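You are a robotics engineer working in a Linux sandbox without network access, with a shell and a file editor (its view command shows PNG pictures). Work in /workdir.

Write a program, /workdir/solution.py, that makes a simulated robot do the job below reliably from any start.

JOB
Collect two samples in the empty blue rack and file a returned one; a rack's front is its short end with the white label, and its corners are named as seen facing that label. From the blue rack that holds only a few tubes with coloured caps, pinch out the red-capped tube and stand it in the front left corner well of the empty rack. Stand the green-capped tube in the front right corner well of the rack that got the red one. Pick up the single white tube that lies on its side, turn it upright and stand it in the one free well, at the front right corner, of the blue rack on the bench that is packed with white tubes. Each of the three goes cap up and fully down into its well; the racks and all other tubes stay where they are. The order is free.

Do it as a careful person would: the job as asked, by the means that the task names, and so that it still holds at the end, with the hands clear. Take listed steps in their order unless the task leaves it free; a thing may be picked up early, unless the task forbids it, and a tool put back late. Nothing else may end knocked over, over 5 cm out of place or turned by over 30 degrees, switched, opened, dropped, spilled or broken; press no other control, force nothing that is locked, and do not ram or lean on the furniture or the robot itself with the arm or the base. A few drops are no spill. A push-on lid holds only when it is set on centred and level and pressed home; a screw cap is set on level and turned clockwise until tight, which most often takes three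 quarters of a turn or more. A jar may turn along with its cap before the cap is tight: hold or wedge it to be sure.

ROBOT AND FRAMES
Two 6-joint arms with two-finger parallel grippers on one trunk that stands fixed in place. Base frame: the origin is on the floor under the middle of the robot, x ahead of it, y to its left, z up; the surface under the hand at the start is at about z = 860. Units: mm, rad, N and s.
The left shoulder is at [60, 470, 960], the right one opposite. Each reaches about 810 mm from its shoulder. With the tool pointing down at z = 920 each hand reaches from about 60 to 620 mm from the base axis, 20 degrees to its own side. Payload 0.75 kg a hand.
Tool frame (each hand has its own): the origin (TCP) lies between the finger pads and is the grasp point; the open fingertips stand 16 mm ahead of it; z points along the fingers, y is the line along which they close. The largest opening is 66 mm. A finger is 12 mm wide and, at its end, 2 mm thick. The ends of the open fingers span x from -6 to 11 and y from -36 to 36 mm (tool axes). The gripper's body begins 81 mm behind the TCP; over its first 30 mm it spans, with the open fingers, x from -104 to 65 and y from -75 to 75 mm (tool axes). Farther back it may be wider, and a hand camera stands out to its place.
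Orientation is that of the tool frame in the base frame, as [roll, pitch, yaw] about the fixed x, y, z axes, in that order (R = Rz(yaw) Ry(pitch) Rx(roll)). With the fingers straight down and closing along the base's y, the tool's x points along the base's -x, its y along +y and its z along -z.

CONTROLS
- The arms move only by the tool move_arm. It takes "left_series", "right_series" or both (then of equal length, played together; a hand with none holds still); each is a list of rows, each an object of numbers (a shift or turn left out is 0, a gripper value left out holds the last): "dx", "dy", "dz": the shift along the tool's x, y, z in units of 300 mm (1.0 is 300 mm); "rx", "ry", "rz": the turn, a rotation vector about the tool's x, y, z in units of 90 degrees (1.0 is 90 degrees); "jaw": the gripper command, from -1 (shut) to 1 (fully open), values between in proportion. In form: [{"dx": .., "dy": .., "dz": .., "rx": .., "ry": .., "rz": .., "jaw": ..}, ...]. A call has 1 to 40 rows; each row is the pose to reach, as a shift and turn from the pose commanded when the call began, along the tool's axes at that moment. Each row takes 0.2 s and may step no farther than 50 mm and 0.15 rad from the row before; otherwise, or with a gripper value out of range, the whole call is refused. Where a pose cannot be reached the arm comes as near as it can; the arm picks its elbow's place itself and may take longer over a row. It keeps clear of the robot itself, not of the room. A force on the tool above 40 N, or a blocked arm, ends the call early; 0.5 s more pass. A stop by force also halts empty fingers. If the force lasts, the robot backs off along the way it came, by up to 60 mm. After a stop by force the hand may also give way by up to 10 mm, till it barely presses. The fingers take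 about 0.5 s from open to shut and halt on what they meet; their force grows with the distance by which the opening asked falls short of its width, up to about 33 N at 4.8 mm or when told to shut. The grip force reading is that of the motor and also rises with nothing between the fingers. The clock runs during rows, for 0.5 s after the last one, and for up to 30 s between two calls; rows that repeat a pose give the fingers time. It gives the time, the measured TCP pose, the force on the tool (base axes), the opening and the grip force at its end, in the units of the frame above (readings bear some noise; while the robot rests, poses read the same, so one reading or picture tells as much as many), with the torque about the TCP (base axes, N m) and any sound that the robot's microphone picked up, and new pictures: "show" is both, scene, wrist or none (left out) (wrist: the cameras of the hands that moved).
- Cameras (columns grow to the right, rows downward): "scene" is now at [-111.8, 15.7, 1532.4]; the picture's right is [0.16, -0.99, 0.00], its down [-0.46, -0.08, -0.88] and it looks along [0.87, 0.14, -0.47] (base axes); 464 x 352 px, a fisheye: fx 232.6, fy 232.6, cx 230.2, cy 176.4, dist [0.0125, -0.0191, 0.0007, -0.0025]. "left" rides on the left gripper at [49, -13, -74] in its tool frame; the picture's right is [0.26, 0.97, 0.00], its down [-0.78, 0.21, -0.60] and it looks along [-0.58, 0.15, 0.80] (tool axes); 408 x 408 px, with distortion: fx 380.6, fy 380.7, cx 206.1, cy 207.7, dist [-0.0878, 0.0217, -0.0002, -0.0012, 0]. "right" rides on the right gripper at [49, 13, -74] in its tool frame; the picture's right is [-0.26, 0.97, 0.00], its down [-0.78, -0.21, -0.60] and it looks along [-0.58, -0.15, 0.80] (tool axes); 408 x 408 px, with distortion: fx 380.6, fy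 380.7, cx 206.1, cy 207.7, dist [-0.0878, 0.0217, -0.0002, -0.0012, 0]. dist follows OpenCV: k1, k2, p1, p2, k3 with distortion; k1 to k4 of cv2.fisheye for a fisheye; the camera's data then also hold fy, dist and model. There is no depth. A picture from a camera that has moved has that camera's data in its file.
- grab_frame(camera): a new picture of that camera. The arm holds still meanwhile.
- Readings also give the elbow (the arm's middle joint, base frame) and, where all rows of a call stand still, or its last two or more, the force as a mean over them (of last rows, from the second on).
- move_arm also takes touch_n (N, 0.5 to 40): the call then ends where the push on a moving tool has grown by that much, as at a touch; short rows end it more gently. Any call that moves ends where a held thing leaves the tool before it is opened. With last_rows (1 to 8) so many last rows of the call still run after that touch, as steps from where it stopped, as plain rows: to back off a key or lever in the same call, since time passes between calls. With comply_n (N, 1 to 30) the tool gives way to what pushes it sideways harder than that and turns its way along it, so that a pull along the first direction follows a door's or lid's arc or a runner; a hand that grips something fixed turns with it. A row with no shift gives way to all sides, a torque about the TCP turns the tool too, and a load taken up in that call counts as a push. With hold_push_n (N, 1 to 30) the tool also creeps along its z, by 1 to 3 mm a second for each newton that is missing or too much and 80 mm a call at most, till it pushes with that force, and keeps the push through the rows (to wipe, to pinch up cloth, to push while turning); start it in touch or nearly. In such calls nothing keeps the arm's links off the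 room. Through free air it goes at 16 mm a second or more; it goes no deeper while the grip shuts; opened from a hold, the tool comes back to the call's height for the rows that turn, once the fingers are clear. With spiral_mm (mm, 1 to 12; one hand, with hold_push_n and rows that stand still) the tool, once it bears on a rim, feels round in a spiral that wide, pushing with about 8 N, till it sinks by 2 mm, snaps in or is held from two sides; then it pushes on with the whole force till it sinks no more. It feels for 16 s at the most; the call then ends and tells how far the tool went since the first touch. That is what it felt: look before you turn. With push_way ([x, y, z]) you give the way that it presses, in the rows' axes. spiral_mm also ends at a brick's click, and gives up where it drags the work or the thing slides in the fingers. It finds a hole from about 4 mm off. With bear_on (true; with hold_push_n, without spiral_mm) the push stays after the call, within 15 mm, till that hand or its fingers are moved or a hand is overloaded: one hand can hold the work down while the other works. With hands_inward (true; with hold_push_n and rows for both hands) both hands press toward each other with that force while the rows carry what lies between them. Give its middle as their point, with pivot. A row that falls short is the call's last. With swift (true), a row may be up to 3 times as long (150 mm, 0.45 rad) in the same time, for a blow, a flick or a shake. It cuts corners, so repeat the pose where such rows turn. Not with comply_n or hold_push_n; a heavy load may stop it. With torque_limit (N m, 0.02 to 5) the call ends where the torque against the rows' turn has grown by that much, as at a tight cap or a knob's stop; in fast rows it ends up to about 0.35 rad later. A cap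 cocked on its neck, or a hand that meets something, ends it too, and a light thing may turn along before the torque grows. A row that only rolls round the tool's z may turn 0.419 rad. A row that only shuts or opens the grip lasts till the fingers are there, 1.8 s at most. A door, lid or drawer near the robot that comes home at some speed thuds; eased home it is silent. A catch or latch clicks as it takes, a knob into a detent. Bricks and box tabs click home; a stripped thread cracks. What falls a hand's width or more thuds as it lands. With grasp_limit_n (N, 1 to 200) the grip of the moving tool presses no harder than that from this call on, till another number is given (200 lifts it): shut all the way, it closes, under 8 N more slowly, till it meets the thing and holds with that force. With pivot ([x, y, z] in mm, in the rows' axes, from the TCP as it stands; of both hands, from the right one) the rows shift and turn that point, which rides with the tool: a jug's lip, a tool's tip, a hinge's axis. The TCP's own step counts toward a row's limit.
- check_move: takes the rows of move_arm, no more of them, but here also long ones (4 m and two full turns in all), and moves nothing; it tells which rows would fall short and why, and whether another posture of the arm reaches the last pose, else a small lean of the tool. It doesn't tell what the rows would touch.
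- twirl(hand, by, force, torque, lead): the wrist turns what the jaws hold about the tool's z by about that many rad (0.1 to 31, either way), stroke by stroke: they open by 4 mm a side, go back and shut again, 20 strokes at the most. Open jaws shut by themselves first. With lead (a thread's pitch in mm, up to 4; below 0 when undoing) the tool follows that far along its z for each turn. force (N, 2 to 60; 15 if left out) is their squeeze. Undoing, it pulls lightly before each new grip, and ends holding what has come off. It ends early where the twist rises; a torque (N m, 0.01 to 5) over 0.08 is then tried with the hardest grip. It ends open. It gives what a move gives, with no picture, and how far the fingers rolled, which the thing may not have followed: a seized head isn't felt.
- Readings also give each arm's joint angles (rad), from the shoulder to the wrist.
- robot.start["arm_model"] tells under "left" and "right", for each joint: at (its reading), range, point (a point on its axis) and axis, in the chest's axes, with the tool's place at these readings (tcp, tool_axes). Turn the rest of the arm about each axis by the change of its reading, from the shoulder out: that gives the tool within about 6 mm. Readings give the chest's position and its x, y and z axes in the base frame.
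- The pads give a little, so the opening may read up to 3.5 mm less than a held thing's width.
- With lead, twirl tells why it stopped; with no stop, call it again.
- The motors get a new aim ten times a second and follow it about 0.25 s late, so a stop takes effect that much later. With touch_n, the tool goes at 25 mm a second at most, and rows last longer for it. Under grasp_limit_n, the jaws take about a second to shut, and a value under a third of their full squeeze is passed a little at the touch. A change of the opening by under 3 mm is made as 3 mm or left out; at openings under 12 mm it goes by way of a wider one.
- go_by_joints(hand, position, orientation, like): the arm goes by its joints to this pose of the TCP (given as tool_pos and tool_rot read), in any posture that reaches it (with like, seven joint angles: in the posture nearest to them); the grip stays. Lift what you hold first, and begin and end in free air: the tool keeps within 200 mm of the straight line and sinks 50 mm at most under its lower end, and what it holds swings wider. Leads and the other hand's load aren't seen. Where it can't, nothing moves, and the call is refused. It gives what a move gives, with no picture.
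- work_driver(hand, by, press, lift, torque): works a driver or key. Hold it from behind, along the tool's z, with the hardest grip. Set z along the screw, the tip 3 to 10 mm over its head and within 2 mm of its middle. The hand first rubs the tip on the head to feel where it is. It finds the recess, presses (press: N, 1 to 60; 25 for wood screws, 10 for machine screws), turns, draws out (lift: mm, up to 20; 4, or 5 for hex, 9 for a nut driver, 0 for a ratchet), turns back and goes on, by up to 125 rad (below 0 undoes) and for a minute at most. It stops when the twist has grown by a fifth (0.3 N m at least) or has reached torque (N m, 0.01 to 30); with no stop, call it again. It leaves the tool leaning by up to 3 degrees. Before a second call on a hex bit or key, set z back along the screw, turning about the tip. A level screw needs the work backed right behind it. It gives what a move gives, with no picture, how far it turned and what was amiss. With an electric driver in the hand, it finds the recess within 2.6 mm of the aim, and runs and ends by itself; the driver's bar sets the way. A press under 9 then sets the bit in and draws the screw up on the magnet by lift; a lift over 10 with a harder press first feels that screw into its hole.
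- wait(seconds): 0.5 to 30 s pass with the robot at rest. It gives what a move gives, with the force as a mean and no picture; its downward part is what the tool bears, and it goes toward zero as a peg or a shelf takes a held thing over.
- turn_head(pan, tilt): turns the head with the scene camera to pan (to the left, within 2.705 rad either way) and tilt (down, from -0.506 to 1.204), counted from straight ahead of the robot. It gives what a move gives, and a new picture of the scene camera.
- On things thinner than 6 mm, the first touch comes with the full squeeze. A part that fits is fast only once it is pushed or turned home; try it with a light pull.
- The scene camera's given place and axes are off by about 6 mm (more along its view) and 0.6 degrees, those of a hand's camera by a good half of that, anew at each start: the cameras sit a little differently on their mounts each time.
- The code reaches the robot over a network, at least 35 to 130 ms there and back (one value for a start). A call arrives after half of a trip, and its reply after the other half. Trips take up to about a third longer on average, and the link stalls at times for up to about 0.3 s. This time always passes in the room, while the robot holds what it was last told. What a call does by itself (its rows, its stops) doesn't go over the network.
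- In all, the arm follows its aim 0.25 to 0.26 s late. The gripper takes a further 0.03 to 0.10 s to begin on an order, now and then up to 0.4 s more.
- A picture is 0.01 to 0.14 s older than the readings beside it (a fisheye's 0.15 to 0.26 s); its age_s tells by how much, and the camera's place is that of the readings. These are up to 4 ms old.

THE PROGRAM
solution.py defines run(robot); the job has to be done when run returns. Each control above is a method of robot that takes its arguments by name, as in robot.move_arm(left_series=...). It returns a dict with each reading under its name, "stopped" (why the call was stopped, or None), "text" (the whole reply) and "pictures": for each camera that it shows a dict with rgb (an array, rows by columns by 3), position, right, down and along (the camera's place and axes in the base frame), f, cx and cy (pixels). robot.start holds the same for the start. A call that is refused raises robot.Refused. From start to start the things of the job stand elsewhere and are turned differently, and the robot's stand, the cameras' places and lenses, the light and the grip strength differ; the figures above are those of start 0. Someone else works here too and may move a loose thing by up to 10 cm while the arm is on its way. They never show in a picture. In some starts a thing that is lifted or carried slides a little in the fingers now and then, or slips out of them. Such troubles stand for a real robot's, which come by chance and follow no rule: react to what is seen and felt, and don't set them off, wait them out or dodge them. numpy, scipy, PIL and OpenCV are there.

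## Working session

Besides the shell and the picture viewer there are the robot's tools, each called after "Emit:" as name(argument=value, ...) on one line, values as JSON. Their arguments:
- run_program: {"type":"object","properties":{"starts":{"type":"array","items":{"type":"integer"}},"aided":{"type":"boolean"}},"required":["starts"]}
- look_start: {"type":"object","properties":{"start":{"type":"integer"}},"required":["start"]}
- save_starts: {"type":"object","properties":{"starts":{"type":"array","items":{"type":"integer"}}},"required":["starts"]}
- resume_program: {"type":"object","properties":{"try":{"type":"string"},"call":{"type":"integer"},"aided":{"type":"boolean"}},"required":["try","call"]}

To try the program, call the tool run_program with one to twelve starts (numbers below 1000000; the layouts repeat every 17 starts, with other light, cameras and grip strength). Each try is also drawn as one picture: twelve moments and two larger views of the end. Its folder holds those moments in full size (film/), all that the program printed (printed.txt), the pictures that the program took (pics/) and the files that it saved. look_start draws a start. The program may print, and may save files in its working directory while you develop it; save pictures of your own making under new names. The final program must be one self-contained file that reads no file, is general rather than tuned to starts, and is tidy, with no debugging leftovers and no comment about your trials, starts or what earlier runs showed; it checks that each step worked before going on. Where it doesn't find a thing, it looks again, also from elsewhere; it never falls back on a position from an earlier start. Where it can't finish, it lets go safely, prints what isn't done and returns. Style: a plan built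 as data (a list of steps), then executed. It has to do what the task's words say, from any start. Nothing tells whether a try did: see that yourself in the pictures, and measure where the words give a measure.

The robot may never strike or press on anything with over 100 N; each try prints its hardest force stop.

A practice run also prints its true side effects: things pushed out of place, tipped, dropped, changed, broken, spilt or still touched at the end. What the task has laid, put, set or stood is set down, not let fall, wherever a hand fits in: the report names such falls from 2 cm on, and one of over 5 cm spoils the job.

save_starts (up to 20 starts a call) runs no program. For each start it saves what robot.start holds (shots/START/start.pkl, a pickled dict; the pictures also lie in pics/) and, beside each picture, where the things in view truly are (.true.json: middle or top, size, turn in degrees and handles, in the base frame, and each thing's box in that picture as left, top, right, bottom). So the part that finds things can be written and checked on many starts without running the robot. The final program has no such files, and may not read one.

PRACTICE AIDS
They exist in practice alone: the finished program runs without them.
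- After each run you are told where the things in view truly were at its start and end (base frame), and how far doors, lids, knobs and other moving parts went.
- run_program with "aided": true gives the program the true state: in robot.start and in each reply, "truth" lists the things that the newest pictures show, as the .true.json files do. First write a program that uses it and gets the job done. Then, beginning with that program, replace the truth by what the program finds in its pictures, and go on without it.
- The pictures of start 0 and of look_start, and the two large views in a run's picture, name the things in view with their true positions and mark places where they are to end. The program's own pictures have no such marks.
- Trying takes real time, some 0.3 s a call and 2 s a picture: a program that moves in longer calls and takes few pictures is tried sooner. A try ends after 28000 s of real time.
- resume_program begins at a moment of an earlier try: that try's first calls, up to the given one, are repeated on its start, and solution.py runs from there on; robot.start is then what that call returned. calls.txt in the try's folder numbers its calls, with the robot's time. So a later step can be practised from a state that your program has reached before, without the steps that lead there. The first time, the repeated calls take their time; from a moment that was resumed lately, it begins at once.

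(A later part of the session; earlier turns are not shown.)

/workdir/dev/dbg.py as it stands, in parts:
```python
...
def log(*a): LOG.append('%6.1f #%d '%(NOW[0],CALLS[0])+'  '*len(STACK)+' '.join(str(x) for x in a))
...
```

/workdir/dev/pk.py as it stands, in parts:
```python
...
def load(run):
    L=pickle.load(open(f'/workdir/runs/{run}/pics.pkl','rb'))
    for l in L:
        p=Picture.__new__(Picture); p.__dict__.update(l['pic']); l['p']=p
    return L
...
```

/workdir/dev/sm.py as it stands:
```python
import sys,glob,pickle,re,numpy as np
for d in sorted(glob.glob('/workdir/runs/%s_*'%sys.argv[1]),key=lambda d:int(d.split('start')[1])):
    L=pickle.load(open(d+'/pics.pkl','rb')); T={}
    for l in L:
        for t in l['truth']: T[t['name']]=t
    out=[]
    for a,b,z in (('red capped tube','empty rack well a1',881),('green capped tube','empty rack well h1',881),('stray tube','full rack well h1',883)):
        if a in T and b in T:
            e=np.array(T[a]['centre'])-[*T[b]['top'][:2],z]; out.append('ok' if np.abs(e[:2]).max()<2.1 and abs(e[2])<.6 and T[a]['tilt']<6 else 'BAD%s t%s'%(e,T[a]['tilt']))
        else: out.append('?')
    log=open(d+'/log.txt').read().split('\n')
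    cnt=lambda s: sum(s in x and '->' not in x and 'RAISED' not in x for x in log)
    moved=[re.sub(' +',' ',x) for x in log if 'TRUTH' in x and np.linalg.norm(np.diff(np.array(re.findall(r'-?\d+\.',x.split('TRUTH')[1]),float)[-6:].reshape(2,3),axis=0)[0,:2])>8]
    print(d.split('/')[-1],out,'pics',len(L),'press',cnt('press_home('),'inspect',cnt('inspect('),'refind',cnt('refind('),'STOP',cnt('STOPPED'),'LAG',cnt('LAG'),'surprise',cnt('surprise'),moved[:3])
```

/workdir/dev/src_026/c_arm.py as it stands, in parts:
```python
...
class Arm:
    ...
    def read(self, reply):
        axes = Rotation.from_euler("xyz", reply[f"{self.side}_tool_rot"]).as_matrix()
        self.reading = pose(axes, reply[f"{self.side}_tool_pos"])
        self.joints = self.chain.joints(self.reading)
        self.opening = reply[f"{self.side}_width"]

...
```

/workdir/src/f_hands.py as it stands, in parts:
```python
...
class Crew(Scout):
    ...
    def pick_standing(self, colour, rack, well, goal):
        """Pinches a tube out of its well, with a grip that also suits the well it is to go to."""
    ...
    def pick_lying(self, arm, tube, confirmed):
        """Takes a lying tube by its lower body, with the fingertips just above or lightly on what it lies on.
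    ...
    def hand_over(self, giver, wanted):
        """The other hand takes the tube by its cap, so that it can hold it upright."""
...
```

Emit:
run_program(starts=[0,1,2,3,4,5,6,7], aided=true)

```text
start 0: the program ran to its end; ended at 380 s after 249 calls; force stops 0; side effects: none; picture: runs/029_start0/film.png
truly, at the start (base frame, mm): empty rack well a1 top [410.0, 57.0, 862.0], turned 170.0 degrees; green capped tube middle [520.0, -31.0, 881.0], turned -90.0 degrees; empty rack well h1 top [348.0, 68.0, 862.0], turned 170.0 degrees; stray tube middle [410.0, 179.0, 864.0], turned -90.0 degrees; full rack well h1 top [370.0, -201.0, 862.0], turned -90.0 degrees; sample tube middle [371.0, -139.0, 883.0], turned 135.0 degrees; sample tube middle [371.0, -148.0, 883.0], turned 90.0 degrees; sample tube middle [380.0, -138.0, 883.0], turned 180.0 degrees; sample tube middle [370.0, -157.0, 883.0], turned 0.0 degrees; sample tube middle [379.0, -148.0, 883.0], turned 45.0 degrees; sample tube middle [371.0, -166.0, 883.0], turned 135.0 degrees; sample tube middle [388.0, -138.0, 883.0], turned -90.0 degrees; sample tube middle [379.0, -157.0, 883.0], turned 45.0 degrees; sample tube middle [388.0, -147.0, 883.0], turned -45.0 degrees; sample tube middle [380.0, -166.0, 883.0], turned 135.0 degrees; sample tube middle [370.0, -175.0, 883.0], turned 0.0 degrees
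truly, at the end (base frame, mm): red capped tube middle [411.0, 57.0, 881.0], turned -159.0 degrees; empty rack well a1 top [410.0, 57.0, 862.0], turned 169.0 degrees; green capped tube middle [349.0, 68.0, 881.0], turned -118.0 degrees; empty rack well h1 top [348.0, 68.0, 862.0], turned 169.0 degrees; full rack well h1 top [371.0, -202.0, 862.0], turned -90.0 degrees; sample tube middle [398.0, -202.0, 883.0], turned 0.0 degrees; sample tube middle [389.0, -193.0, 883.0], turned -45.0 degrees; sample tube middle [407.0, -201.0, 883.0], turned -45.0 degrees; sample tube middle [398.0, -193.0, 883.0], turned 0.0 degrees; sample tube middle [416.0, -201.0, 883.0], turned -180.0 degrees; sample tube middle [389.0, -184.0, 883.0], turned -180.0 degrees; sample tube middle [407.0, -192.0, 883.0], turned -90.0 degrees; sample tube middle [380.0, -175.0, 883.0], turned 135.0 degrees; sample tube middle [398.0, -184.0, 883.0], turned -90.0 degrees; sample tube middle [425.0, -201.0, 883.0], turned 90.0 degrees; sample tube middle [416.0, -192.0, 883.0], turned -45.0 degrees
truly, parts that move: clear key slides from 0 (shut) to 2 (open) mm: -0 at the start, -0 to -0 on the way, -0 at the end; covers drawer slides from 0 (shut) to 380 (open) mm: 0 at the start, 0 to 0 on the way, 0 at the end; scanner hood turns from 0 (shut) to 100 (open) degrees: -0 at the start, -0 to -0 on the way, -0 at the end
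DROP plan {'n': 2, 'f': 0.1, 'k': 0}
The white tube: it slipped out of the fingers.
All three tubes stand in their wells.

start 1: the program ran to its end; ended at 1016 s after 538 calls; force stops 0; side effects: order rack was pushed out of place; picture: runs/029_start1/film.png
truly, at the start (base frame, mm): empty rack well a1 top [365.0, 35.0, 862.0], turned 153.0 degrees; empty rack well h1 top [309.0, 64.0, 862.0], turned 153.0 degrees; stray tube middle [360.0, 179.0, 864.0], turned -90.0 degrees; full rack well h1 top [320.0, -201.0, 862.0], turned -90.0 degrees; sample tube middle [320.0, -157.0, 883.0], turned 0.0 degrees; sample tube middle [321.0, -166.0, 883.0], turned 135.0 degrees; sample tube middle [329.0, -157.0, 883.0], turned 45.0 degrees; sample tube middle [321.0, -148.0, 883.0], turned 90.0 degrees; sample tube middle [330.0, -166.0, 883.0], turned 135.0 degrees; sample tube middle [329.0, -148.0, 883.0], turned 45.0 degrees; sample tube middle [320.0, -175.0, 883.0], turned 0.0 degrees; sample tube middle [330.0, -175.0, 883.0], turned 135.0 degrees; sample tube middle [338.0, -157.0, 883.0], turned 0.0 degrees; sample tube middle [339.0, -166.0, 883.0], turned 135.0 degrees; sample tube middle [321.0, -139.0, 883.0], turned 135.0 degrees; sample tube middle [338.0, -147.0, 883.0], turned -45.0 degrees
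truly, at the end (base frame, mm): red capped tube middle [363.0, 36.0, 881.0], turned 154.0 degrees; empty rack well a1 top [363.0, 36.0, 862.0], turned 153.0 degrees; green capped tube middle [307.0, 64.0, 881.0], turned -91.0 degrees; empty rack well h1 top [307.0, 65.0, 862.0], turned 153.0 degrees; stray tube middle [321.0, -202.0, 883.0], turned 130.0 degrees; full rack well h1 top [321.0, -202.0, 862.0], turned -90.0 degrees; sample tube middle [330.0, -202.0, 883.0], turned -45.0 degrees; sample tube middle [339.0, -202.0, 883.0], turned -90.0 degrees; sample tube middle [348.0, -202.0, 883.0], turned 0.0 degrees; sample tube middle [321.0, -193.0, 883.0], turned 0.0 degrees; sample tube middle [357.0, -202.0, 883.0], turned -45.0 degrees; sample tube middle [330.0, -193.0, 883.0], turned -180.0 degrees; sample tube middle [339.0, -193.0, 883.0], turned -45.0 degrees; sample tube middle [366.0, -202.0, 883.0], turned -180.0 degrees; sample tube middle [348.0, -193.0, 883.0], turned 0.0 degrees; sample tube middle [375.0, -202.0, 883.0], turned 90.0 degrees
truly, parts that move: scan key slides from 0 (shut) to 2 (open) mm: -0 at the start, -0 to -0 on the way, -0 at the end; scanner hood turns from 0 (shut) to 100 (open) degrees: -0 at the start, -0 to -0 on the way, -0 at the end; covers drawer slides from 0 (shut) to 380 (open) mm: 0 at the start, 0 to 0 on the way, 0 at the end; clear key slides from 0 (shut) to 2 (open) mm: -0 at the start, -0 to -0 on the way, -0 at the end; picker guard slides from 0 (shut) to 300 (open) mm: 0 at the start, 0 to 0 on the way, 0 at the end; tube count dial turns from 0 (shut) to 150 (open) degrees: 0 at the start, 0 to 0 on the way, 0 at the end
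DROP plan {'n': 0, 'f': 0.5, 'k': 0}
The red tube: it slipped out of the fingers.
All three tubes stand in their wells.

start 2: the program ran to its end; ended at 961 s after 486 calls; force stops 0; side effects: stray tube on the floor; picture: runs/029_start2/film.png
truly, at the start (base frame, mm): empty rack well a1 top [396.0, 6.0, 862.0], turned 113.0 degrees; green capped tube middle [470.0, -31.0, 881.0], turned -90.0 degrees; empty rack well h1 top [371.0, 63.0, 862.0], turned 113.0 degrees; stray tube middle [360.0, 179.0, 864.0], turned -90.0 degrees; full rack well h1 top [320.0, -201.0, 862.0], turned -90.0 degrees; sample tube middle [321.0, -139.0, 883.0], turned 135.0 degrees; sample tube middle [321.0, -148.0, 883.0], turned 90.0 degrees; sample tube middle [330.0, -138.0, 883.0], turned 180.0 degrees; sample tube middle [320.0, -157.0, 883.0], turned 0.0 degrees; sample tube middle [329.0, -148.0, 883.0], turned 45.0 degrees; sample tube middle [338.0, -138.0, 883.0], turned -90.0 degrees; sample tube middle [321.0, -166.0, 883.0], turned 135.0 degrees; sample tube middle [329.0, -157.0, 883.0], turned 45.0 degrees; sample tube middle [338.0, -147.0, 883.0], turned -45.0 degrees; sample tube middle [330.0, -166.0, 883.0], turned 135.0 degrees; sample tube middle [320.0, -175.0, 883.0], turned 0.0 degrees
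truly, at the end (base frame, mm): red capped tube middle [396.0, 5.0, 881.0], turned -136.0 degrees; empty rack well a1 top [396.0, 4.0, 862.0], turned 113.0 degrees; green capped tube middle [372.0, 62.0, 881.0], turned -74.0 degrees; empty rack well h1 top [372.0, 63.0, 862.0], turned 113.0 degrees; full rack well h1 top [320.0, -201.0, 862.0], turned -90.0 degrees; sample tube middle [384.0, -202.0, 883.0], turned 90.0 degrees; sample tube middle [392.0, -202.0, 883.0], turned 0.0 degrees; sample tube middle [384.0, -193.0, 883.0], turned 135.0 degrees; sample tube middle [402.0, -202.0, 883.0], turned 90.0 degrees; sample tube middle [374.0, -184.0, 883.0], turned 0.0 degrees; sample tube middle [393.0, -193.0, 883.0], turned 90.0 degrees; sample tube middle [411.0, -201.0, 883.0], turned -135.0 degrees; sample tube middle [383.0, -184.0, 883.0], turned 45.0 degrees; sample tube middle [401.0, -193.0, 883.0], turned 45.0 degrees; sample tube middle [365.0, -174.0, 883.0], turned -45.0 degrees; sample tube middle [419.0, -201.0, 883.0], turned -45.0 degrees
truly, parts that move: scan key slides from 0 (shut) to 2 (open) mm: -0 at the start, -0 to -0 on the way, -0 at the end; clear key slides from 0 (shut) to 2 (open) mm: -0 at the start, -0 to -0 on the way, -0 at the end; scanner hood turns from 0 (shut) to 100 (open) degrees: -0 at the start, -0 to -0 on the way, -0 at the end; covers drawer slides from 0 (shut) to 380 (open) mm: 0 at the start, 0 to 0 on the way, 0 at the end; picker guard slides from 0 (shut) to 300 (open) mm: 0 at the start, 0 to 0 on the way, 0 at the end
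DROP plan {'n': 3, 'f': 0.1, 'k': 0}
The green tube: the tube has slid in the fingers.
The white tube: it slipped out of the fingers.
Not done: stand the lying white tube in the packed rack's free well (no tube with a white cap was found).

start 3: the program ran to its end; ended at 539 s after 336 calls; force stops 0; side effects: none; picture: runs/029_start3/film.png
truly, at the start (base frame, mm): red capped tube middle [520.0, 32.0, 881.0], turned -90.0 degrees; empty rack well a1 top [431.0, -47.0, 862.0], turned 72.0 degrees; green capped tube middle [520.0, -31.0, 881.0], turned -90.0 degrees; empty rack well h1 top [450.0, 13.0, 862.0], turned 72.0 degrees; stray tube middle [410.0, 179.0, 864.0], turned -90.0 degrees; full rack well h1 top [370.0, -201.0, 862.0], turned -90.0 degrees; sample tube middle [371.0, -139.0, 883.0], turned 135.0 degrees; sample tube middle [371.0, -148.0, 883.0], turned 90.0 degrees; sample tube middle [370.0, -157.0, 883.0], turned 0.0 degrees; sample tube middle [371.0, -166.0, 883.0], turned 135.0 degrees; sample tube middle [370.0, -175.0, 883.0], turned 0.0 degrees; sample tube middle [380.0, -138.0, 883.0], turned 180.0 degrees; sample tube middle [379.0, -148.0, 883.0], turned 45.0 degrees; sample tube middle [379.0, -157.0, 883.0], turned 45.0 degrees; sample tube middle [371.0, -183.0, 883.0], turned 180.0 degrees; sample tube middle [380.0, -166.0, 883.0], turned 135.0 degrees
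truly, at the end (base frame, mm): red capped tube middle [431.0, -48.0, 881.0], turned -108.0 degrees; empty rack well a1 top [431.0, -47.0, 862.0], turned 72.0 degrees; empty rack well h1 top [450.0, 13.0, 862.0], turned 72.0 degrees; stray tube middle [370.0, -201.0, 883.0], turned 132.0 degrees; full rack well h1 top [370.0, -201.0, 862.0], turned -90.0 degrees; sample tube middle [379.0, -201.0, 883.0], turned -45.0 degrees; sample tube middle [388.0, -201.0, 883.0], turned -90.0 degrees; sample tube middle [370.0, -192.0, 883.0], turned 0.0 degrees; sample tube middle [379.0, -192.0, 883.0], turned 180.0 degrees; sample tube middle [397.0, -201.0, 883.0], turned 0.0 degrees; sample tube middle [388.0, -192.0, 883.0], turned -45.0 degrees; sample tube middle [370.0, -183.0, 883.0], turned 180.0 degrees; sample tube middle [406.0, -201.0, 883.0], turned -45.0 degrees; sample tube middle [379.0, -183.0, 883.0], turned 135.0 degrees; sample tube middle [397.0, -192.0, 883.0], turned 0.0 degrees; sample tube middle [415.0, -201.0, 883.0], turned 180.0 degrees
truly, parts that move: clear key slides from 0 (shut) to 2 (open) mm: -0 at the start, -0 to -0 on the way, -0 at the end; covers drawer slides from 0 (shut) to 380 (open) mm: 0 at the start, 0 to 0 on the way, 0 at the end; scanner hood turns from 0 (shut) to 100 (open) degrees: -0 at the start, -0 to -0 on the way, -0 at the end; picker guard slides from 0 (shut) to 300 (open) mm: 0 at the start, 0 to 0 on the way, 0 at the end; scan key slides from 0 (shut) to 2 (open) mm: -0 at the start, -0 to -0 on the way, -0 at the end
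DROP plan {'n': 1, 'f': 1.0, 'k': 0}
The green tube: it slipped out of the fingers.
The green tube: the fingers met something on their way down.
All three tubes stand in their wells.

start 4: the program ran to its end; ended at 564 s after 337 calls; force stops 0; side effects: none; picture: runs/029_start4/film.png
truly, at the start (base frame, mm): red capped tube middle [470.0, -19.0, 881.0], turned -90.0 degrees; empty rack well a1 top [396.0, -63.0, 862.0], turned 114.0 degrees; empty rack well h1 top [371.0, -5.0, 862.0], turned 114.0 degrees; stray tube middle [360.0, 129.0, 864.0], turned -90.0 degrees; full rack well h1 top [320.0, -252.0, 862.0], turned -90.0 degrees; sample tube middle [365.0, -207.0, 883.0], turned -135.0 degrees; sample tube middle [374.0, -207.0, 883.0], turned 180.0 degrees; sample tube middle [365.0, -216.0, 883.0], turned 90.0 degrees; sample tube middle [374.0, -216.0, 883.0], turned -135.0 degrees; sample tube middle [365.0, -198.0, 883.0], turned -90.0 degrees; sample tube middle [356.0, -207.0, 883.0], turned -45.0 degrees; sample tube middle [374.0, -198.0, 883.0], turned -45.0 degrees; sample tube middle [356.0, -216.0, 883.0], turned -135.0 degrees; sample tube middle [356.0, -198.0, 883.0], turned -90.0 degrees; sample tube middle [383.0, -207.0, 883.0], turned 180.0 degrees; sample tube middle [365.0, -225.0, 883.0], turned -45.0 degrees
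truly, at the end (base frame, mm): empty rack well a1 top [396.0, -62.0, 862.0], turned 113.0 degrees; empty rack well h1 top [371.0, -4.0, 862.0], turned 113.0 degrees; stray tube middle [320.0, -252.0, 883.0], turned -111.0 degrees; full rack well h1 top [320.0, -252.0, 862.0], turned -90.0 degrees; sample tube middle [329.0, -252.0, 883.0], turned -45.0 degrees; sample tube middle [338.0, -252.0, 883.0], turned -90.0 degrees; sample tube middle [347.0, -252.0, 883.0], turned 0.0 degrees; sample tube middle [320.0, -243.0, 883.0], turned 0.0 degrees; sample tube middle [329.0, -243.0, 883.0], turned -180.0 degrees; sample tube middle [356.0, -252.0, 883.0], turned -45.0 degrees; sample tube middle [338.0, -243.0, 883.0], turned -45.0 degrees; sample tube middle [365.0, -252.0, 883.0], turned -180.0 degrees; sample tube middle [347.0, -243.0, 883.0], turned 0.0 degrees; sample tube middle [320.0, -234.0, 883.0], turned -180.0 degrees; sample tube middle [329.0, -234.0, 883.0], turned 135.0 degrees; sample tube middle [356.0, -243.0, 883.0], turned -90.0 degrees
truly, parts that move: scan key slides from 0 (shut) to 2 (open) mm: -0 at the start, -0 to -0 on the way, -0 at the end; scanner hood turns from 0 (shut) to 100 (open) degrees: -0 at the start, -0 to -0 on the way, -0 at the end; clear key slides from 0 (shut) to 2 (open) mm: -0 at the start, -0 to -0 on the way, -0 at the end; covers drawer slides from 0 (shut) to 380 (open) mm: 0 at the start, 0 to 0 on the way, 0 at the end
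DROP plan {'n': 3, 'f': 0.8, 'k': 0}
The white tube: it slipped out of the fingers.
The white tube: the tube was not seen clearly in the other hand.
The white tube: the tube was not seen clearly in the other hand.
All three tubes stand in their wells.

start 5: the program ran to its end; ended at 768 s after 448 calls; force stops 6, the hardest at 49 N; side effects: none; picture: runs/029_start5/film.png
truly, at the start (base frame, mm): red capped tube middle [470.0, 32.0, 881.0], turned -90.0 degrees; empty rack well a1 top [386.0, -2.0, 862.0], turned 100.0 degrees; green capped tube middle [470.0, -31.0, 881.0], turned -90.0 degrees; empty rack well h1 top [375.0, 60.0, 862.0], turned 100.0 degrees; stray tube middle [360.0, 179.0, 864.0], turned -90.0 degrees; full rack well h1 top [320.0, -201.0, 862.0], turned -90.0 degrees; sample tube middle [321.0, -139.0, 883.0], turned 135.0 degrees; sample tube middle [321.0, -148.0, 883.0], turned 90.0 degrees; sample tube middle [320.0, -157.0, 883.0], turned 0.0 degrees; sample tube middle [330.0, -138.0, 883.0], turned 180.0 degrees; sample tube middle [321.0, -166.0, 883.0], turned 135.0 degrees; sample tube middle [329.0, -148.0, 883.0], turned 45.0 degrees; sample tube middle [329.0, -157.0, 883.0], turned 45.0 degrees; sample tube middle [320.0, -175.0, 883.0], turned 0.0 degrees; sample tube middle [338.0, -138.0, 883.0], turned -90.0 degrees; sample tube middle [330.0, -166.0, 883.0], turned 135.0 degrees
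truly, at the end (base frame, mm): red capped tube middle [383.0, -2.0, 881.0], turned -139.0 degrees; empty rack well a1 top [383.0, -2.0, 862.0], turned 100.0 degrees; green capped tube middle [372.0, 60.0, 881.0], turned -80.0 degrees; empty rack well h1 top [372.0, 60.0, 862.0], turned 100.0 degrees; full rack well h1 top [349.0, -242.0, 862.0], turned -70.0 degrees; sample tube middle [392.0, -226.0, 883.0], turned -160.0 degrees; sample tube middle [377.0, -213.0, 883.0], turned -70.0 degrees; sample tube middle [389.0, -218.0, 883.0], turned -25.0 degrees; sample tube middle [400.0, -223.0, 883.0], turned 111.0 degrees; sample tube middle [374.0, -204.0, 883.0], turned 20.0 degrees; sample tube middle [385.0, -209.0, 883.0], turned 109.0 degrees; sample tube middle [397.0, -215.0, 883.0], turned 21.0 degrees; sample tube middle [409.0, -220.0, 883.0], turned 111.0 degrees; sample tube middle [371.0, -196.0, 883.0], turned -115.0 degrees; sample tube middle [382.0, -201.0, 883.0], turned -25.0 degrees; sample tube middle [394.0, -207.0, 883.0], turned 20.0 degrees
truly, parts that move: clear key slides from 0 (shut) to 2 (open) mm: -0 at the start, -0 to -0 on the way, -0 at the end; scanner hood turns from 0 (shut) to 100 (open) degrees: -0 at the start, -0 to -0 on the way, -0 at the end; scan key slides from 0 (shut) to 2 (open) mm: -0 at the start, -0 to -0 on the way, -0 at the end; covers drawer slides from 0 (shut) to 380 (open) mm: 0 at the start, 0 to 0 on the way, 0 at the end; picker guard slides from 0 (shut) to 300 (open) mm: 0 at the start, 0 to 0 on the way, 0 at the end
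DROP plan {'n': 3, 'f': 0.8, 'k': 0}
The white tube: it slipped out of the fingers.
The white tube: the tube has slid in the fingers.
The white tube: the tube was not seen clearly in the other hand.
The white tube: the tube was not seen clearly in the other hand.
The white tube: the tube was not seen clearly in the other hand.
The white tube: the tube was not seen clearly in the other hand.
The white tube: the tube was not seen clearly in the other hand.
The white tube: the rack is not where it was.
All three tubes stand in their wells.

start 6: the program ran to its end; ended at 429 s after 254 calls; force stops 0; side effects: none; picture: runs/029_start6/film.png
truly, at the start (base frame, mm): red capped tube middle [470.0, 82.0, 881.0], turned -90.0 degrees; empty rack well a1 top [390.0, 15.0, 862.0], turned 108.0 degrees; green capped tube middle [470.0, 19.0, 881.0], turned -90.0 degrees; empty rack well h1 top [371.0, 75.0, 862.0], turned 108.0 degrees; stray tube middle [360.0, 229.0, 864.0], turned -90.0 degrees; full rack well h1 top [320.0, -151.0, 862.0], turned -90.0 degrees; sample tube middle [330.0, -134.0, 883.0], turned 135.0 degrees; sample tube middle [339.0, -133.0, 883.0], turned 180.0 degrees; sample tube middle [330.0, -125.0, 883.0], turned 135.0 degrees; sample tube middle [338.0, -124.0, 883.0], turned -90.0 degrees; sample tube middle [330.0, -142.0, 883.0], turned 180.0 degrees; sample tube middle [321.0, -133.0, 883.0], turned 180.0 degrees; sample tube middle [338.0, -142.0, 883.0], turned -45.0 degrees; sample tube middle [320.0, -125.0, 883.0], turned 0.0 degrees; sample tube middle [348.0, -133.0, 883.0], turned -90.0 degrees; sample tube middle [320.0, -143.0, 883.0], turned 0.0 degrees
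truly, at the end (base frame, mm): red capped tube middle [391.0, 15.0, 881.0], turned -129.0 degrees; empty rack well a1 top [391.0, 15.0, 862.0], turned 108.0 degrees; green capped tube middle [372.0, 75.0, 881.0], turned -130.0 degrees; empty rack well h1 top [372.0, 75.0, 862.0], turned 108.0 degrees; full rack well h1 top [320.0, -151.0, 862.0], turned -90.0 degrees; sample tube middle [365.0, -151.0, 883.0], turned 180.0 degrees; sample tube middle [374.0, -151.0, 883.0], turned 90.0 degrees; sample tube middle [356.0, -142.0, 883.0], turned -90.0 degrees; sample tube middle [383.0, -151.0, 883.0], turned 90.0 degrees; sample tube middle [365.0, -142.0, 883.0], turned -45.0 degrees; sample tube middle [392.0, -151.0, 883.0], turned 0.0 degrees; sample tube middle [374.0, -142.0, 883.0], turned 0.0 degrees; sample tube middle [401.0, -151.0, 883.0], turned 90.0 degrees; sample tube middle [356.0, -133.0, 883.0], turned -90.0 degrees; sample tube middle [383.0, -142.0, 883.0], turned 135.0 degrees; sample tube middle [365.0, -133.0, 883.0], turned 90.0 degrees
truly, parts that move: clear key slides from 0 (shut) to 2 (open) mm: -0 at the start, -0 to -0 on the way, -0 at the end; scanner hood turns from 0 (shut) to 100 (open) degrees: -0 at the start, -0 to -0 on the way, -0 at the end; covers drawer slides from 0 (shut) to 380 (open) mm: 0 at the start, 0 to 0 on the way, 0 at the end; picker guard slides from 0 (shut) to 300 (open) mm: 0 at the start, 0 to 0 on the way, 0 at the end
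DROP plan {'n': 2, 'f': 1.0, 'k': 0}
The white tube: it slipped out of the fingers.
All three tubes stand in their wells.

start 7: the program ran to its end; ended at 496 s after 297 calls; force stops 0; side effects: none; picture: runs/029_start7/film.png
truly, at the start (base frame, mm): empty rack well a1 top [346.0, 68.0, 862.0], turned -156.0 degrees; empty rack well h1 top [288.0, 42.0, 862.0], turned -156.0 degrees; stray tube middle [360.0, 179.0, 864.0], turned -90.0 degrees; full rack well h1 top [320.0, -201.0, 862.0], turned -90.0 degrees; sample tube middle [321.0, -148.0, 883.0], turned 90.0 degrees; sample tube middle [321.0, -139.0, 883.0], turned 135.0 degrees; sample tube middle [320.0, -157.0, 883.0], turned 0.0 degrees; sample tube middle [329.0, -148.0, 883.0], turned 45.0 degrees; sample tube middle [329.0, -157.0, 883.0], turned 45.0 degrees; sample tube middle [330.0, -138.0, 883.0], turned 180.0 degrees; sample tube middle [321.0, -166.0, 883.0], turned 135.0 degrees; sample tube middle [338.0, -147.0, 883.0], turned -45.0 degrees; sample tube middle [330.0, -166.0, 883.0], turned 135.0 degrees; sample tube middle [338.0, -157.0, 883.0], turned 0.0 degrees; sample tube middle [338.0, -138.0, 883.0], turned -90.0 degrees; sample tube middle [320.0, -175.0, 883.0], turned 0.0 degrees
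truly, at the end (base frame, mm): red capped tube middle [346.0, 68.0, 881.0], turned -134.0 degrees; empty rack well a1 top [347.0, 68.0, 862.0], turned -156.0 degrees; green capped tube middle [289.0, 43.0, 881.0], turned -53.0 degrees; empty rack well h1 top [289.0, 43.0, 862.0], turned -156.0 degrees; full rack well h1 top [321.0, -202.0, 862.0], turned -90.0 degrees; sample tube middle [330.0, -202.0, 883.0], turned -45.0 degrees; sample tube middle [339.0, -202.0, 883.0], turned -90.0 degrees; sample tube middle [348.0, -202.0, 883.0], turned 0.0 degrees; sample tube middle [321.0, -193.0, 883.0], turned 0.0 degrees; sample tube middle [357.0, -202.0, 883.0], turned -45.0 degrees; sample tube middle [330.0, -193.0, 883.0], turned -180.0 degrees; sample tube middle [339.0, -193.0, 883.0], turned -45.0 degrees; sample tube middle [366.0, -202.0, 883.0], turned -180.0 degrees; sample tube middle [348.0, -193.0, 883.0], turned 0.0 degrees; sample tube middle [321.0, -184.0, 883.0], turned -180.0 degrees; sample tube middle [375.0, -202.0, 883.0], turned 90.0 degrees
truly, parts that move: scan key slides from 0 (shut) to 2 (open) mm: -0 at the start, -0 to -0 on the way, -0 at the end; scanner hood turns from 0 (shut) to 100 (open) degrees: -0 at the start, -0 to -0 on the way, -0 at the end; covers drawer slides from 0 (shut) to 380 (open) mm: 0 at the start, 0 to 0 on the way, 0 at the end; clear key slides from 0 (shut) to 2 (open) mm: -0 at the start, -0 to -0 on the way, -0 at the end; picker guard slides from 0 (shut) to 300 (open) mm: 0 at the start, 0 to 0 on the way, 0 at the end
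DROP plan {'n': 1, 'f': 0.5, 'k': 0}
The green tube: it slipped out of the fingers.
All three tubes stand in their wells.
```

```bash
cd /workdir; python3 dev/sm.py 029 | cut -c1-130; sed -n '/DROPPING/,$p' runs/029_start1/log.txt | grep -v 'label_vote\|creep\|spotter\|sight(\|cap_excess\|inspect(\|study' | sed 's/  */ /g' | cut -c1-150 | head -50
```

```text
029_start0 ['ok', 'ok', 'ok'] pics 66 press 0 inspect 2 refind 0 STOP 0 LAG 0 surprise 0 []
029_start1 ['ok', 'ok', 'ok'] pics 182 press 0 inspect 27 refind 4 STOP 0 LAG 0 surprise 0 [' 930.2 #485 TRUTH yellow capped tube 
029_start2 ['ok', 'ok', 'BAD[-489.  439. -879.] t89'] pics 187 press 0 inspect 35 refind 2 STOP 0 LAG 0 surprise 0 [' 279.4 #185 T
029_start3 ['ok', 'ok', 'ok'] pics 98 press 0 inspect 7 refind 0 STOP 0 LAG 0 surprise 0 []
029_start4 ['ok', 'ok', 'ok'] pics 87 press 0 inspect 2 refind 0 STOP 0 LAG 0 surprise 0 []
029_start5 ['ok', 'ok', 'ok'] pics 117 press 0 inspect 3 refind 1 STOP 6 LAG 22 surprise 1 [' 530.0 #302 TRUTH full rack well h1 [
029_start6 ['ok', 'ok', 'ok'] pics 68 press 0 inspect 4 refind 0 STOP 0 LAG 0 surprise 0 []
029_start7 ['ok', 'ok', 'ok'] pics 82 press 0 inspect 6 refind 0 STOP 0 LAG 0 surprise 0 []
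 106.4 #60 DROPPING at [419. 48. 936.6]
 109.9 #63 insert RAISED Slipped('it slipped out of the fingers')
 109.9 #63 deliver RAISED Slipped('it slipped out of the fingers')
 109.9 #63 seating(,red,rack1,(0,0))
 120.4 #69 fetch(,red,(rack1,(0,0)))
 120.4 #69 find_lying(,red,[418.8 48.5 937.2],0)
 120.4 #69 find_lying(,red,[418.8 48.5 937.2],6)
 153.5 #85 inspect -> (P([356.3 200.3 863.8] z[ 0.01 -1. -0. ]),white)
 167.1 #92 inspect -> (P([356.3 200.2 863.8] z[ 0.01 -1. -0. ]),white)
 182.2 #99 refind(,rack0)
 205.7 #109 refind(,rack1)
 230.0 #119 find_lying(,red,[418.8 48.5 937.2],45)
 253.4 #131 inspect -> (P([355.6 200.7 863.8] z[ 0.01 -1. -0. ]),white)
 266.3 #138 inspect -> (P([355.9 200.3 863.8] z[ 0. -1. -0.]),white)
 640.8 #307 refind(,rack0)
 661.1 #316 refind(,rack1)
 685.6 #326 fetch RAISED Lost('no tube with a red cap was found')
 685.6 #326 clear_hands()
 691.2 #328 fetch(,green,(rack1,(7,0)))
 691.2 #328 find_lying(,green,[400. 0. 860.],0)
 691.2 #328 pick_standing(,green,rack0,(7,0),(rack1,(7,0)))
 700.1 #334 descend 19:-0.4,-0.3,0.4 13:-0.7,0.0,0.2 Fz5 
 704.9 #339 descend 7:0.2,-0.8,1.4 2:0.7,-0.6,0.1 -4:0.4,0.1,-0.8 -9:-0.3,0.0,-0.7 Fz6 
 706.3 #340 grip 7.0 28.8 P([19.3 0. 43.6] z[-0.49 -0. -0.87]) joints [ 0.82 0.76 1.14 -0.04 0.73 0.23]
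 706.3 #341 TRUTH green capped tube [470. -31. 881.] -> [469. -32. 888.]
 712.3 #344 deliver(,green,(rack1,(7,0)),0)
 712.3 #344 insert(,right,rack1,(7,0),0)
 718.2 #347 gauge(,right,rack1,{})
 721.2 #349 measure (pic137,pic138) q [0.97 0.94] foot [ 0.3 -0. -0.3] cap [ 0.2 -0. -0.3]
 721.2 #349 gauge -> P([19.2 -0. 44. ] z[-0.49 0. -0.87])
 729.0 #356 descend 34:-1.3,-0.7,-0.3 28:-0.3,0.8,-0.1 23:0.2,1.2,-0.4 17:1.0,0.0,-0.4 12:0.3,-0.4,0.4 Fz6 
 729.0 #356 gauge(,right,rack1,{})
 730.6 #358 measure (pic139,pic140) q [1. 0.97] foot [ 0. -0. 0.] cap [-0. 0. 0.]
 730.6 #358 gauge -> P([19.2 -0. 44. ] z[-0.49 0. -0.87])
 735.1 #363 descend 8:-0.2,-0.1,1.0 5:0.1,0.1,0.5 2:0.0,0.1,0.0 -2:-0.2,0.5,-0.5 -6:0.2,0.5,0.2 Fz5 
 735.9 #364 track_rack S(pic141 n38 m0.0) [-0.9 0.5 -0.1 2.5 -0.1 -7.5]
 738.8 #368 TRUTH green capped tube [308. 66. 888.] -> [308. 65. 883.]
 739.8 #368 descend -11:0.2,0.7,-0.6 -16:0.5,0.6,1.8 -16:1.0,0.5,-0.1 -22:-0.4,0.8,0.3 Fz7 
 743.9 #371 seating(,green,rack1,(7,0))
 750.9 #374 seating -> -1.10
 750.9 #374 deliver -> (rack1,(7,0))
 750.9 #374 fetch(,white,(rack2P,(7,0)))
 750.9 #374 find_lying(,white,[400. 0. 860.],0)
 750.9 #374 find_lying(,white,[400. 0. 860.],6)
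 769.8 #382 inspect -> (P([429.6 46.1 863.8] z[ 0.34 -0.94 0. ]),red)
 788.8 #391 inspect -> (P([429. 47.2 863.8] z[ 0.34 -0.94 0. ]),red)
 799.1 #397 inspect -> (P([355.8 200.5 863.8] z[ 0.01 -1. -0. ]),white)
 799.1 #397 find_lying -> P([355.8 200.5 863.8] z[ 0.01 -1. -0. ])
 799.1 #397 pick_lying(,left,P([355.8 200.5 863.8] z[ 0.01 -1. -0. ]),False)
 804.6 #401 measure (pic151) q [0.92] foot [-0. 0.1 0.1] cap [ 0. -0. 0.1]
```

```bash
cd /workdir; sed -n '/DROPPING/,$p' runs/029_start5/log.txt | grep -v 'label_vote\|creep\|spotter\|sight(\|cap_excess\|inspect(\|study\|deliver\|gauge(\|hand_over(' | sed 's/  */ /g' | cut -c1-180 | head -64
```

```text
 303.5 #188 DROPPING at [ 334. -141.2 966.7]
 306.8 #191 insert RAISED Slipped('it slipped out of the fingers')
 306.8 #191 seating(,white,rack2P,(7,0))
 316.8 #197 fetch(,white,(rack2P,(7,0)))
 316.8 #197 find_lying(,white,[ 333.6 -142.5 966.8],0)
 316.8 #197 find_lying(,white,[ 333.6 -142.5 966.8],6)
 328.8 #203 inspect -> (P([269.5 -97.5 863.8] z[ 0.91 -0.43 0. ]),white)
 328.8 #203 find_lying -> P([269.5 -97.5 863.8] z[ 0.91 -0.43 0. ])
 328.8 #203 pick_lying(,left,P([269.5 -97.5 863.8] z[ 0.91 -0.43 0. ]),False)
 340.4 #207 measure (pic55) q [0.76] foot [-0. 0.6 2.1] cap [ 0. -0.3 2. ]
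 343.5 #210 descend 37:0.5,0.7,1.8 29:-0.8,0.1,-0.8 22:-0.7,-0.1,-0.7 Fz5 
 344.3 #211 measure (pic56) q [0.78] foot [-0. 0.4 0.2] cap [0. 0.3 0.2]
 347.3 #214 descend 16:0.7,-0.2,0.7 11:0.2,-0.1,0.6 6:0.5,0.2,-1.3 Fz5 
 348.8 #216 descend 2:0.3,0.1,0.1 0:-0.2,0.1,-0.2 Fz6 
 350.2 #217 grip 6.7 33.4 P([16.1 0. 8. ] z[-0.86 -0. 0.5 ]) joints [-1.33 0.98 0.85 0.43 1. -1.1 ]
 353.7 #219 meeting(,left,P([12.5 0. 47.9] z[-0.26 0. -0.97])) -> (P([279.8 -88.3 986.6] z[ 0.45 -0.51 -0.73]),P([ 308.1 -119.2 980.8] z[-0.6 0.65 -0.46]))
 367.3 #228 measure (pic57,pic58,pic59) q [0.8 0.87 0.8 ] foot [ 0.4 0.7 -4.9] cap [-0.2 0.6 -4.9]
 375.0 #234 grip 5.8 33.2 P([11.5 0. 48.1] z[-0.24 -0. -0.97]) joints [0.55 0.59 1.5 1.03 1.53 1.04]
 383.1 #237 insert(,right,rack2P,(7,0),0)
 395.7 #242 measure (pic61,pic62) q [0.89 0.6 ] foot [-0.3 0. 6.6] cap [0.6 0.1 6.6]
 395.7 #242 gauge -> P([10.2 0. 41.7] z[-0.26 0. -0.97])
 400.9 #247 descend 34:-0.2,0.2,-1.0 28:0.2,0.1,0.5 23:-0.3,0.2,0.0 Fz7 
 402.5 #249 measure (pic63,pic64) q [0.66 0.77] foot [-1.3 -0. 3. ] cap [0.7 0.1 2.9]
 402.5 #249 gauge -> P([10.6 -0. 38.5] z[-0.31 0. -0.95])
 402.5 #249 insert RAISED Trouble('the tube has slid in the fingers')
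 403.8 #250 meeting(,right,P([12.5 0. 47.9] z[-0.26 0. -0.97])) -> (P([ 301.1 -111.7 982.8] z[ 0.39 -0.33 -0.86]),P([ 295.3 -105.9 988. ] z[ 0.32 -0.61 -0.73]))
 418.2 #253 LAG left [39. 53.9 -2.7]
 418.9 #254 LAG left [ 6.3 97.4 21.7]
 420.9 #256 LAG left [-1.1 88.3 10.9]
 422.8 #258 LAG left [ 2. 95. 19.]
 423.6 #259 measure (pic65,pic66,pic67) q [0.4 0.4 0.33] foot [0. 0. 0.] cap [-0. -0. -0.]
 426.4 #260 hand_over RAISED Trouble('the tube was not seen clearly in the other hand')
 426.4 #260 meeting(,right,P([12.5 0. 47.9] z[-0.26 0. -0.97])) -> (P([ 256.8 -101.5 1004.8] z[ 0.13 -0.29 -0.95]),P([ 251.5 -98.1 1012.1] z[ 0.27 -0.53 -0.8 ]))
 432.8 #261 LAG left [-97.2 80.6 30.5]
 439.9 #263 LAG left [11.2 77.9 29.4]
 441.1 #264 LAG left [-2.5 91.4 42.8]
 443.2 #266 LAG left [-1.7 80.3 56.5]
 445.2 #268 LAG left [-11.7 92.9 50.9]
 445.9 #269 measure (pic68,pic69,pic70) q [0.3 0.37 0.33] foot [0. 0. 0.] cap [-0. -0. -0.]
 448.9 #270 hand_over RAISED Trouble('the tube was not seen clearly in the other hand')
 448.9 #270 meeting(,right,P([12.5 0. 47.9] z[-0.26 0. -0.97])) -> (P([ 255.1 -89.4 1027.6] z[ 0.45 -0.31 -0.84]),P([ 255.3 -86. 1036.6] z[ 0.23 -0.54 -0.81]))
 454.7 #271 LAG left [-110.8 86.4 46. ]
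 465.5 #273 LAG left [-3.4 90.4 40.6]
 466.8 #274 LAG left [-10.1 96.4 42.9]
 468.8 #276 LAG left [18.5 97.3 41.8]
 470.5 #278 LAG left [ 3.4 93.5 41.8]
 471.3 #279 measure (pic71,pic72,pic73) q [0.07 0.1 0.03] foot [0. 0. 0.] cap [-0. -0. -0.]
 474.1 #280 hand_over RAISED Trouble('the tube was not seen clearly in the other hand')
 474.1 #280 meeting(,right,P([12.5 0. 47.9] z[-0.26 0. -0.97])) -> (P([235.1 -72.8 980.7] z[ 0.64 -0.31 -0.71]),P([231.1 -66. 986.3] z[ 0.37 -0.45 -0.81]))
 479.9 #281 LAG left [-104. 90.4 45.7]
 490.4 #283 LAG left [-14.9 78. 50.3]
 491.6 #284 LAG left [-15.3 101.3 64.6]
 493.5 #286 LAG left [-34.7 92.6 58. ]
 495.6 #288 STOPPED stopped in row 3 (left hand): the force on the tool passed its limit at 40 N (the readings are from after the stop) (hand on the other arm); the commanded pose 
 496.9 #289 measure (pic74,pic75,pic76) q [0.73 0.5 0.53] foot [-2. 1. 5.] cap [-3.1 2.7 5. ]
 500.0 #290 hand_over RAISED Trouble('the tube was not seen clearly in the other hand')
 500.0 #290 meeting(,right,P([12.5 0. 47.9] z[-0.26 0. -0.97])) -> (P([231.5 -71.4 980. ] z[ 0.64 -0.31 -0.71]),P([227.5 -64.6 985.7] z[ 0.37 -0.45 -0.81]))
 509.0 #292 LAG right [ 10.9 -11.1 -20.1]
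 514.7 #293 LAG left [51.8 50.4 4.8]
 515.5 #294 LAG left [ 36.8 109.2 46.3]
 517.4 #296 LAG left [ 15.6 112. 31.8]
 519.5 #298 STOPPED stopped in row 3 (left hand): the force on the tool passed its limit at 40 N (the readings are from after the stop) (hand on the other arm); the commanded pose 
 520.3 #299 measure (pic77,pic78,pic79) q [0.4 0. 0. ] foot [0. 0. 0.] cap [-0. -0. -0.]
 523.4 #300 hand_over RAISED Trouble('the tube was not seen clearly in the other hand')
```

```bash
cd /workdir; python3 - <<'E'
import glob,re,numpy as np
R={}
for d in sorted(glob.glob('runs/02[6789]_*')):
    try: L=open(d+'/log.txt').read().split('\n')
    except: continue
    ctx=None
    for x in L:
        for k in ('pick_standing(','pick_lying(','hand_over('):
            if k in x: ctx=k
        m=re.search(r'grip (\S+) (\S+)',x)
        if m: R.setdefault(ctx,[]).append(float(m[1]))
for k,v in R.items(): print(k,dict(zip(*[a.tolist() for a in np.unique(v,return_counts=True)])))
E
python3 dev/v.py 029_start5 8 1 53,54,55,56,57,58,59,61,62,63,64 1; grep "TRUTH stray" runs/029_start5/log.txt | cut -c1-120; python3 - <<'E'
import pickle
L=pickle.load(open('/workdir/runs/029_start5/pics.pkl','rb'))
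print([t for t in L[54]['truth'] if t['name']=='stray tube'])
L=pickle.load(open('/workdir/runs/029_start5/pics.pkl','rb'))
print([t for t in L[43]['truth'] if t['name']=='stray tube'])
E
```

```text
pick_standing( {6.7: 4, 6.8: 3, 6.9: 7, 7.0: 42, 7.2: 5, 7.3: 2, 7.5: 1}
pick_lying( {5.5: 4, 5.6: 7, 5.7: 7, 5.8: 13, 5.9: 3, 6.7: 1}
hand_over( {5.8: 1, 6.6: 2, 6.7: 11, 6.8: 3, 7.0: 13, 7.3: 2}
 651.9 #376     TRUTH stray tube [317.  12. 889.] -> [317.  13. 883.]
 693.3 #402     TRUTH stray tube [317.  13. 883.] -> [316.  11. 888.]
[{'name': 'stray tube', 'centre': [286.0, -111.0, 864.0], 'size': [8.0, 8.0, 42.0], 'yaw': 153.0, 'tilt': 89, 'foot_top_z': [859.0, 868.0]}]
[{'name': 'stray tube', 'centre': [360.0, 179.0, 864.0], 'size': [8.0, 8.0, 42.0], 'yaw': -90.0, 'tilt': 89, 'foot_top_z': [859.0, 868.0]}]
```

View /workdir/dev/m.png

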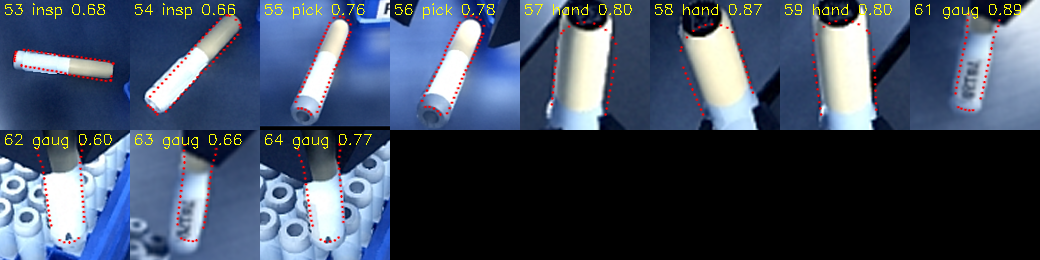

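```bash
cd /workdir; sed -n '/523.4 #300/,$p' runs/029_start5/log.txt | grep -v 'label_vote\|creep\|spotter\|sight(\|cap_excess\|study\|deliver\|gauge(\|hand_over(' | sed 's/  */ /g' | cut -c1-150 | head -22; echo; grep 'inspect(' runs/029_start1/log.txt | sed 's/  */ /g; s/inspect(,//' | cut -c1-62 | paste - - ; sed -n '/find_lying(,red/,$p' runs/029_start1/log.txt | sed -n '/ 8[5-9][0-9]\.[0-9] #/,$p' | grep -v 'label_vote\|creep\|spotter\|sight(\|cap_excess\|study\|deliver\|gauge(\|hand_over(' | sed 's/  */ /g' | cut -c1-170 | sed -n '/pick_lying/,$p' | head -14
```

```text
 523.4 #300 hand_over RAISED Trouble('the tube was not seen clearly in the other hand')
 523.4 #300 lay_down(,right)
 530.0 #302 TRUTH full rack well h1 [ 320. -201. 862.] -> [ 349. -241. 862.]
 534.4 #303 STOPPED stopped in row 3 (right hand): the force on the tool passed its limit at 49 N (the readings are from after the stop); the commande
 536.7 #304 STOPPED stopped in row 9 (right hand): the force on the tool passed its limit at 40 N (the readings are from after the stop); the commande
 538.9 #305 STOPPED stopped in row 9 (right hand): the force on the tool passed its limit at 40 N (the readings are from after the stop); the commande
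 541.1 #306 STOPPED stopped in row 8 (right hand): the force on the tool passed its limit at 40 N (the readings are from after the stop); the commande
 541.1 #306 descend 23:-20.1,-2.9,39.9 23:-16.0,-4.2,38.9 23:-13.1,-6.1,38.4 Fz-0 BLOCKED
 542.4 #307 lay_down -> [ 413.7 -280. 860. ]
 542.4 #307 seating(,white,rack2P,(7,0))
 547.2 #309 surprise 132.4 right rack2P [ -5.4 28.7 -0.3 7.7 0.5 -344.5]
 555.1 #313 fetch(,white,(rack2P,(7,0)))
 555.1 #313 find_lying(,white,[ 413.7 -280. 860. ],0)
 555.1 #313 find_lying(,white,[ 413.7 -280. 860. ],6)
 559.2 #315 inspect(,right,P([ 406.6 -293.8 863.8] z[-0.34 0.94 0. ]))
 567.5 #319 inspect -> (P([ 394.1 -256.8 863.8] z[ 0.31 -0.95 -0. ]),white)
 567.5 #319 find_lying -> P([ 394.1 -256.8 863.8] z[ 0.31 -0.95 -0. ])
 567.5 #319 pick_lying(,right,P([ 394.1 -256.8 863.8] z[ 0.31 -0.95 -0. ]),False)
 572.9 #322 TRUTH full rack [ 370. -170. 872.] -> [ 385. -195. 872.]
 573.6 #322 measure (pic86) q [0.86] foot [ 0. 1. -0.2] cap [-0. 0.5 -0.2]
 576.8 #325 descend 37:-0.5,-0.2,-0.2 29:-0.3,-0.2,0.2 22:-0.0,-0.2,0.9 Fz6 
 577.5 #326 measure (pic87) q [0.92] foot [0. 0. 0.] cap [-0. 0. 0.]

 128.5 #72 left,P([443.6 9.6 863.8] z[-0.34 0.94 0. ]))	 144.6 #80 left,P([446.3 3.5 863.8] z[-0.34 0.94 0. ]))
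 144.6 #80 left,P([356.1 159.5 863.8] z[0. 1. 0.]))	 156.9 #87 left,P([355.8 160.1 863.8] z[0. 1. 0.]))
 233.3 #121 left,P([443.9 9.7 863.8] z[-0.34 0.94 0. ]))	 244.5 #126 left,P([445.9 3.6 863.8] z[-0.34 0.94 0. ]))
 244.5 #126 left,P([355.1 159.5 863.8] z[0. 1. 0.]))	 256.7 #133 left,P([356.3 161.1 863.8] z[0. 1. 0.]))
 302.2 #155 left,P([201.2 356.8 863.8] z[-0.17 0.98 0. ]))	 324.6 #165 left,P([201.7 284.8 863.8] z[-0.17 0.98 0. ]))
 363.2 #183 right,P([ 201.9 -342.8 863.8] z[-0.17 0.98 0. ]))	 412.9 #207 left,P([200.9 124.8 863.8] z[-0.17 0.98 0. ]))
 435.5 #217 left,P([201. 95.4 863.8] z[-0.17 0.98 0. ]))	 482.6 #239 left,P([522.9 524.2 863.8] z[0.64 0.77 0. ]))
 486.6 #241 left,P([201. 239. 863.8] z[-0.17 0.98 0. ]))	 559.5 #272 left,P([753.6 213. 863.8] z[-0.98 0.17 0. ]))
 587.7 #284 left,P([799.5 353.9 863.8] z[-0.98 0.17 0. ]))	 587.7 #284 left,P([722.7 354.7 863.8] z[0.98 0.17 0. ]))
 592.1 #286 right,P([ 541.8 -546.1 863.8] z[-0.77 0.64 0. ]))	 602.0 #290 right,P([459.2 -43.6 888.8] z[0.64 0.77 0. ]))
 612.5 #294 right,P([506.5 -16.4 888.8] z[-0.98 0.17 0. ]))	 620.5 #298 left,P([540. -16.1 888.8] z[-0.5 0.87 0. ]))
 633.8 #303 left,P([532.1 8.7 888.8] z[-0.64 0.77 0. ]))	 759.1 #377 left,P([443.1 10.3 863.8] z[-0.34 0.94 0. ]))
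 778.4 #386 left,P([443. 11.1 863.8] z[-0.34 0.94 0. ]))	 788.8 #391 left,P([357.1 160.5 863.8] z[0. 1. 0.]))
 904.4 #466 left,P([443. 9.6 863.8] z[-0.34 0.94 0. ]))	
 914.9 #471 pick_lying(,left,P([429.5 46.2 863.8] z[ 0.34 -0.94 0. ]),False)
 921.3 #475 measure (pic169) q [0.98] foot [ 0. -0.1 -1.6] cap [-0. -0.2 -1.6]
 924.7 #478 descend 37:0.1,-0.5,0.7 29:0.3,-0.3,-0.2 22:-0.0,-0.6,-0.1 Fz6 
 925.5 #479 measure (pic170) q [0.82] foot [ 0. 0. -2.2] cap [-0. 0.1 -2.2]
 928.5 #482 descend 16:1.6,-1.2,-0.0 11:0.8,0.2,0.2 6:0.5,-0.1,0.8 Fz6 
 930.2 #484 descend 2:-0.4,0.2,-0.4 0:-0.2,0.3,-0.4 Fz7 
 930.2 #485 TRUTH red capped tube [439. 29. 864.] -> [445. 31. 865.]
 930.2 #485 TRUTH yellow capped tube [470. -4. 881.] -> [522. 0. 881.]
 930.2 #485 TRUTH orange capped tube [515. 32. 881.] -> [571. 30. 881.]
 930.2 #485 TRUTH order rack [520. 0. 872.] -> [572. -2. 872.]
 930.2 #485 TRUTH spent tube [515. -31. 883.] -> [563. -32. 883.]
 931.6 #485 grip 5.6 29.1 P([15.1 0. 9.6] z[-0.92 -0. 0.38]) joints [-0.87 0.78 1.19 0.03 0.75 -0.18]
 935.0 #487 meeting(,left,P([20.4 0. 44.6] z[-0.5 0. -0.87])) -> (P([419.6 35.5 968.1] z[-0.14 -0.79 -0.6 ]),P([420.9 -4.3 976.3] z[ 0.18 0.66 -0.73]))
 952.2 #496 measure (pic171,pic172,pic173) q [1. 0.73 1. ] foot [-0.6 0.6 2.8] cap [-1.6 0.6 2.8]
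```

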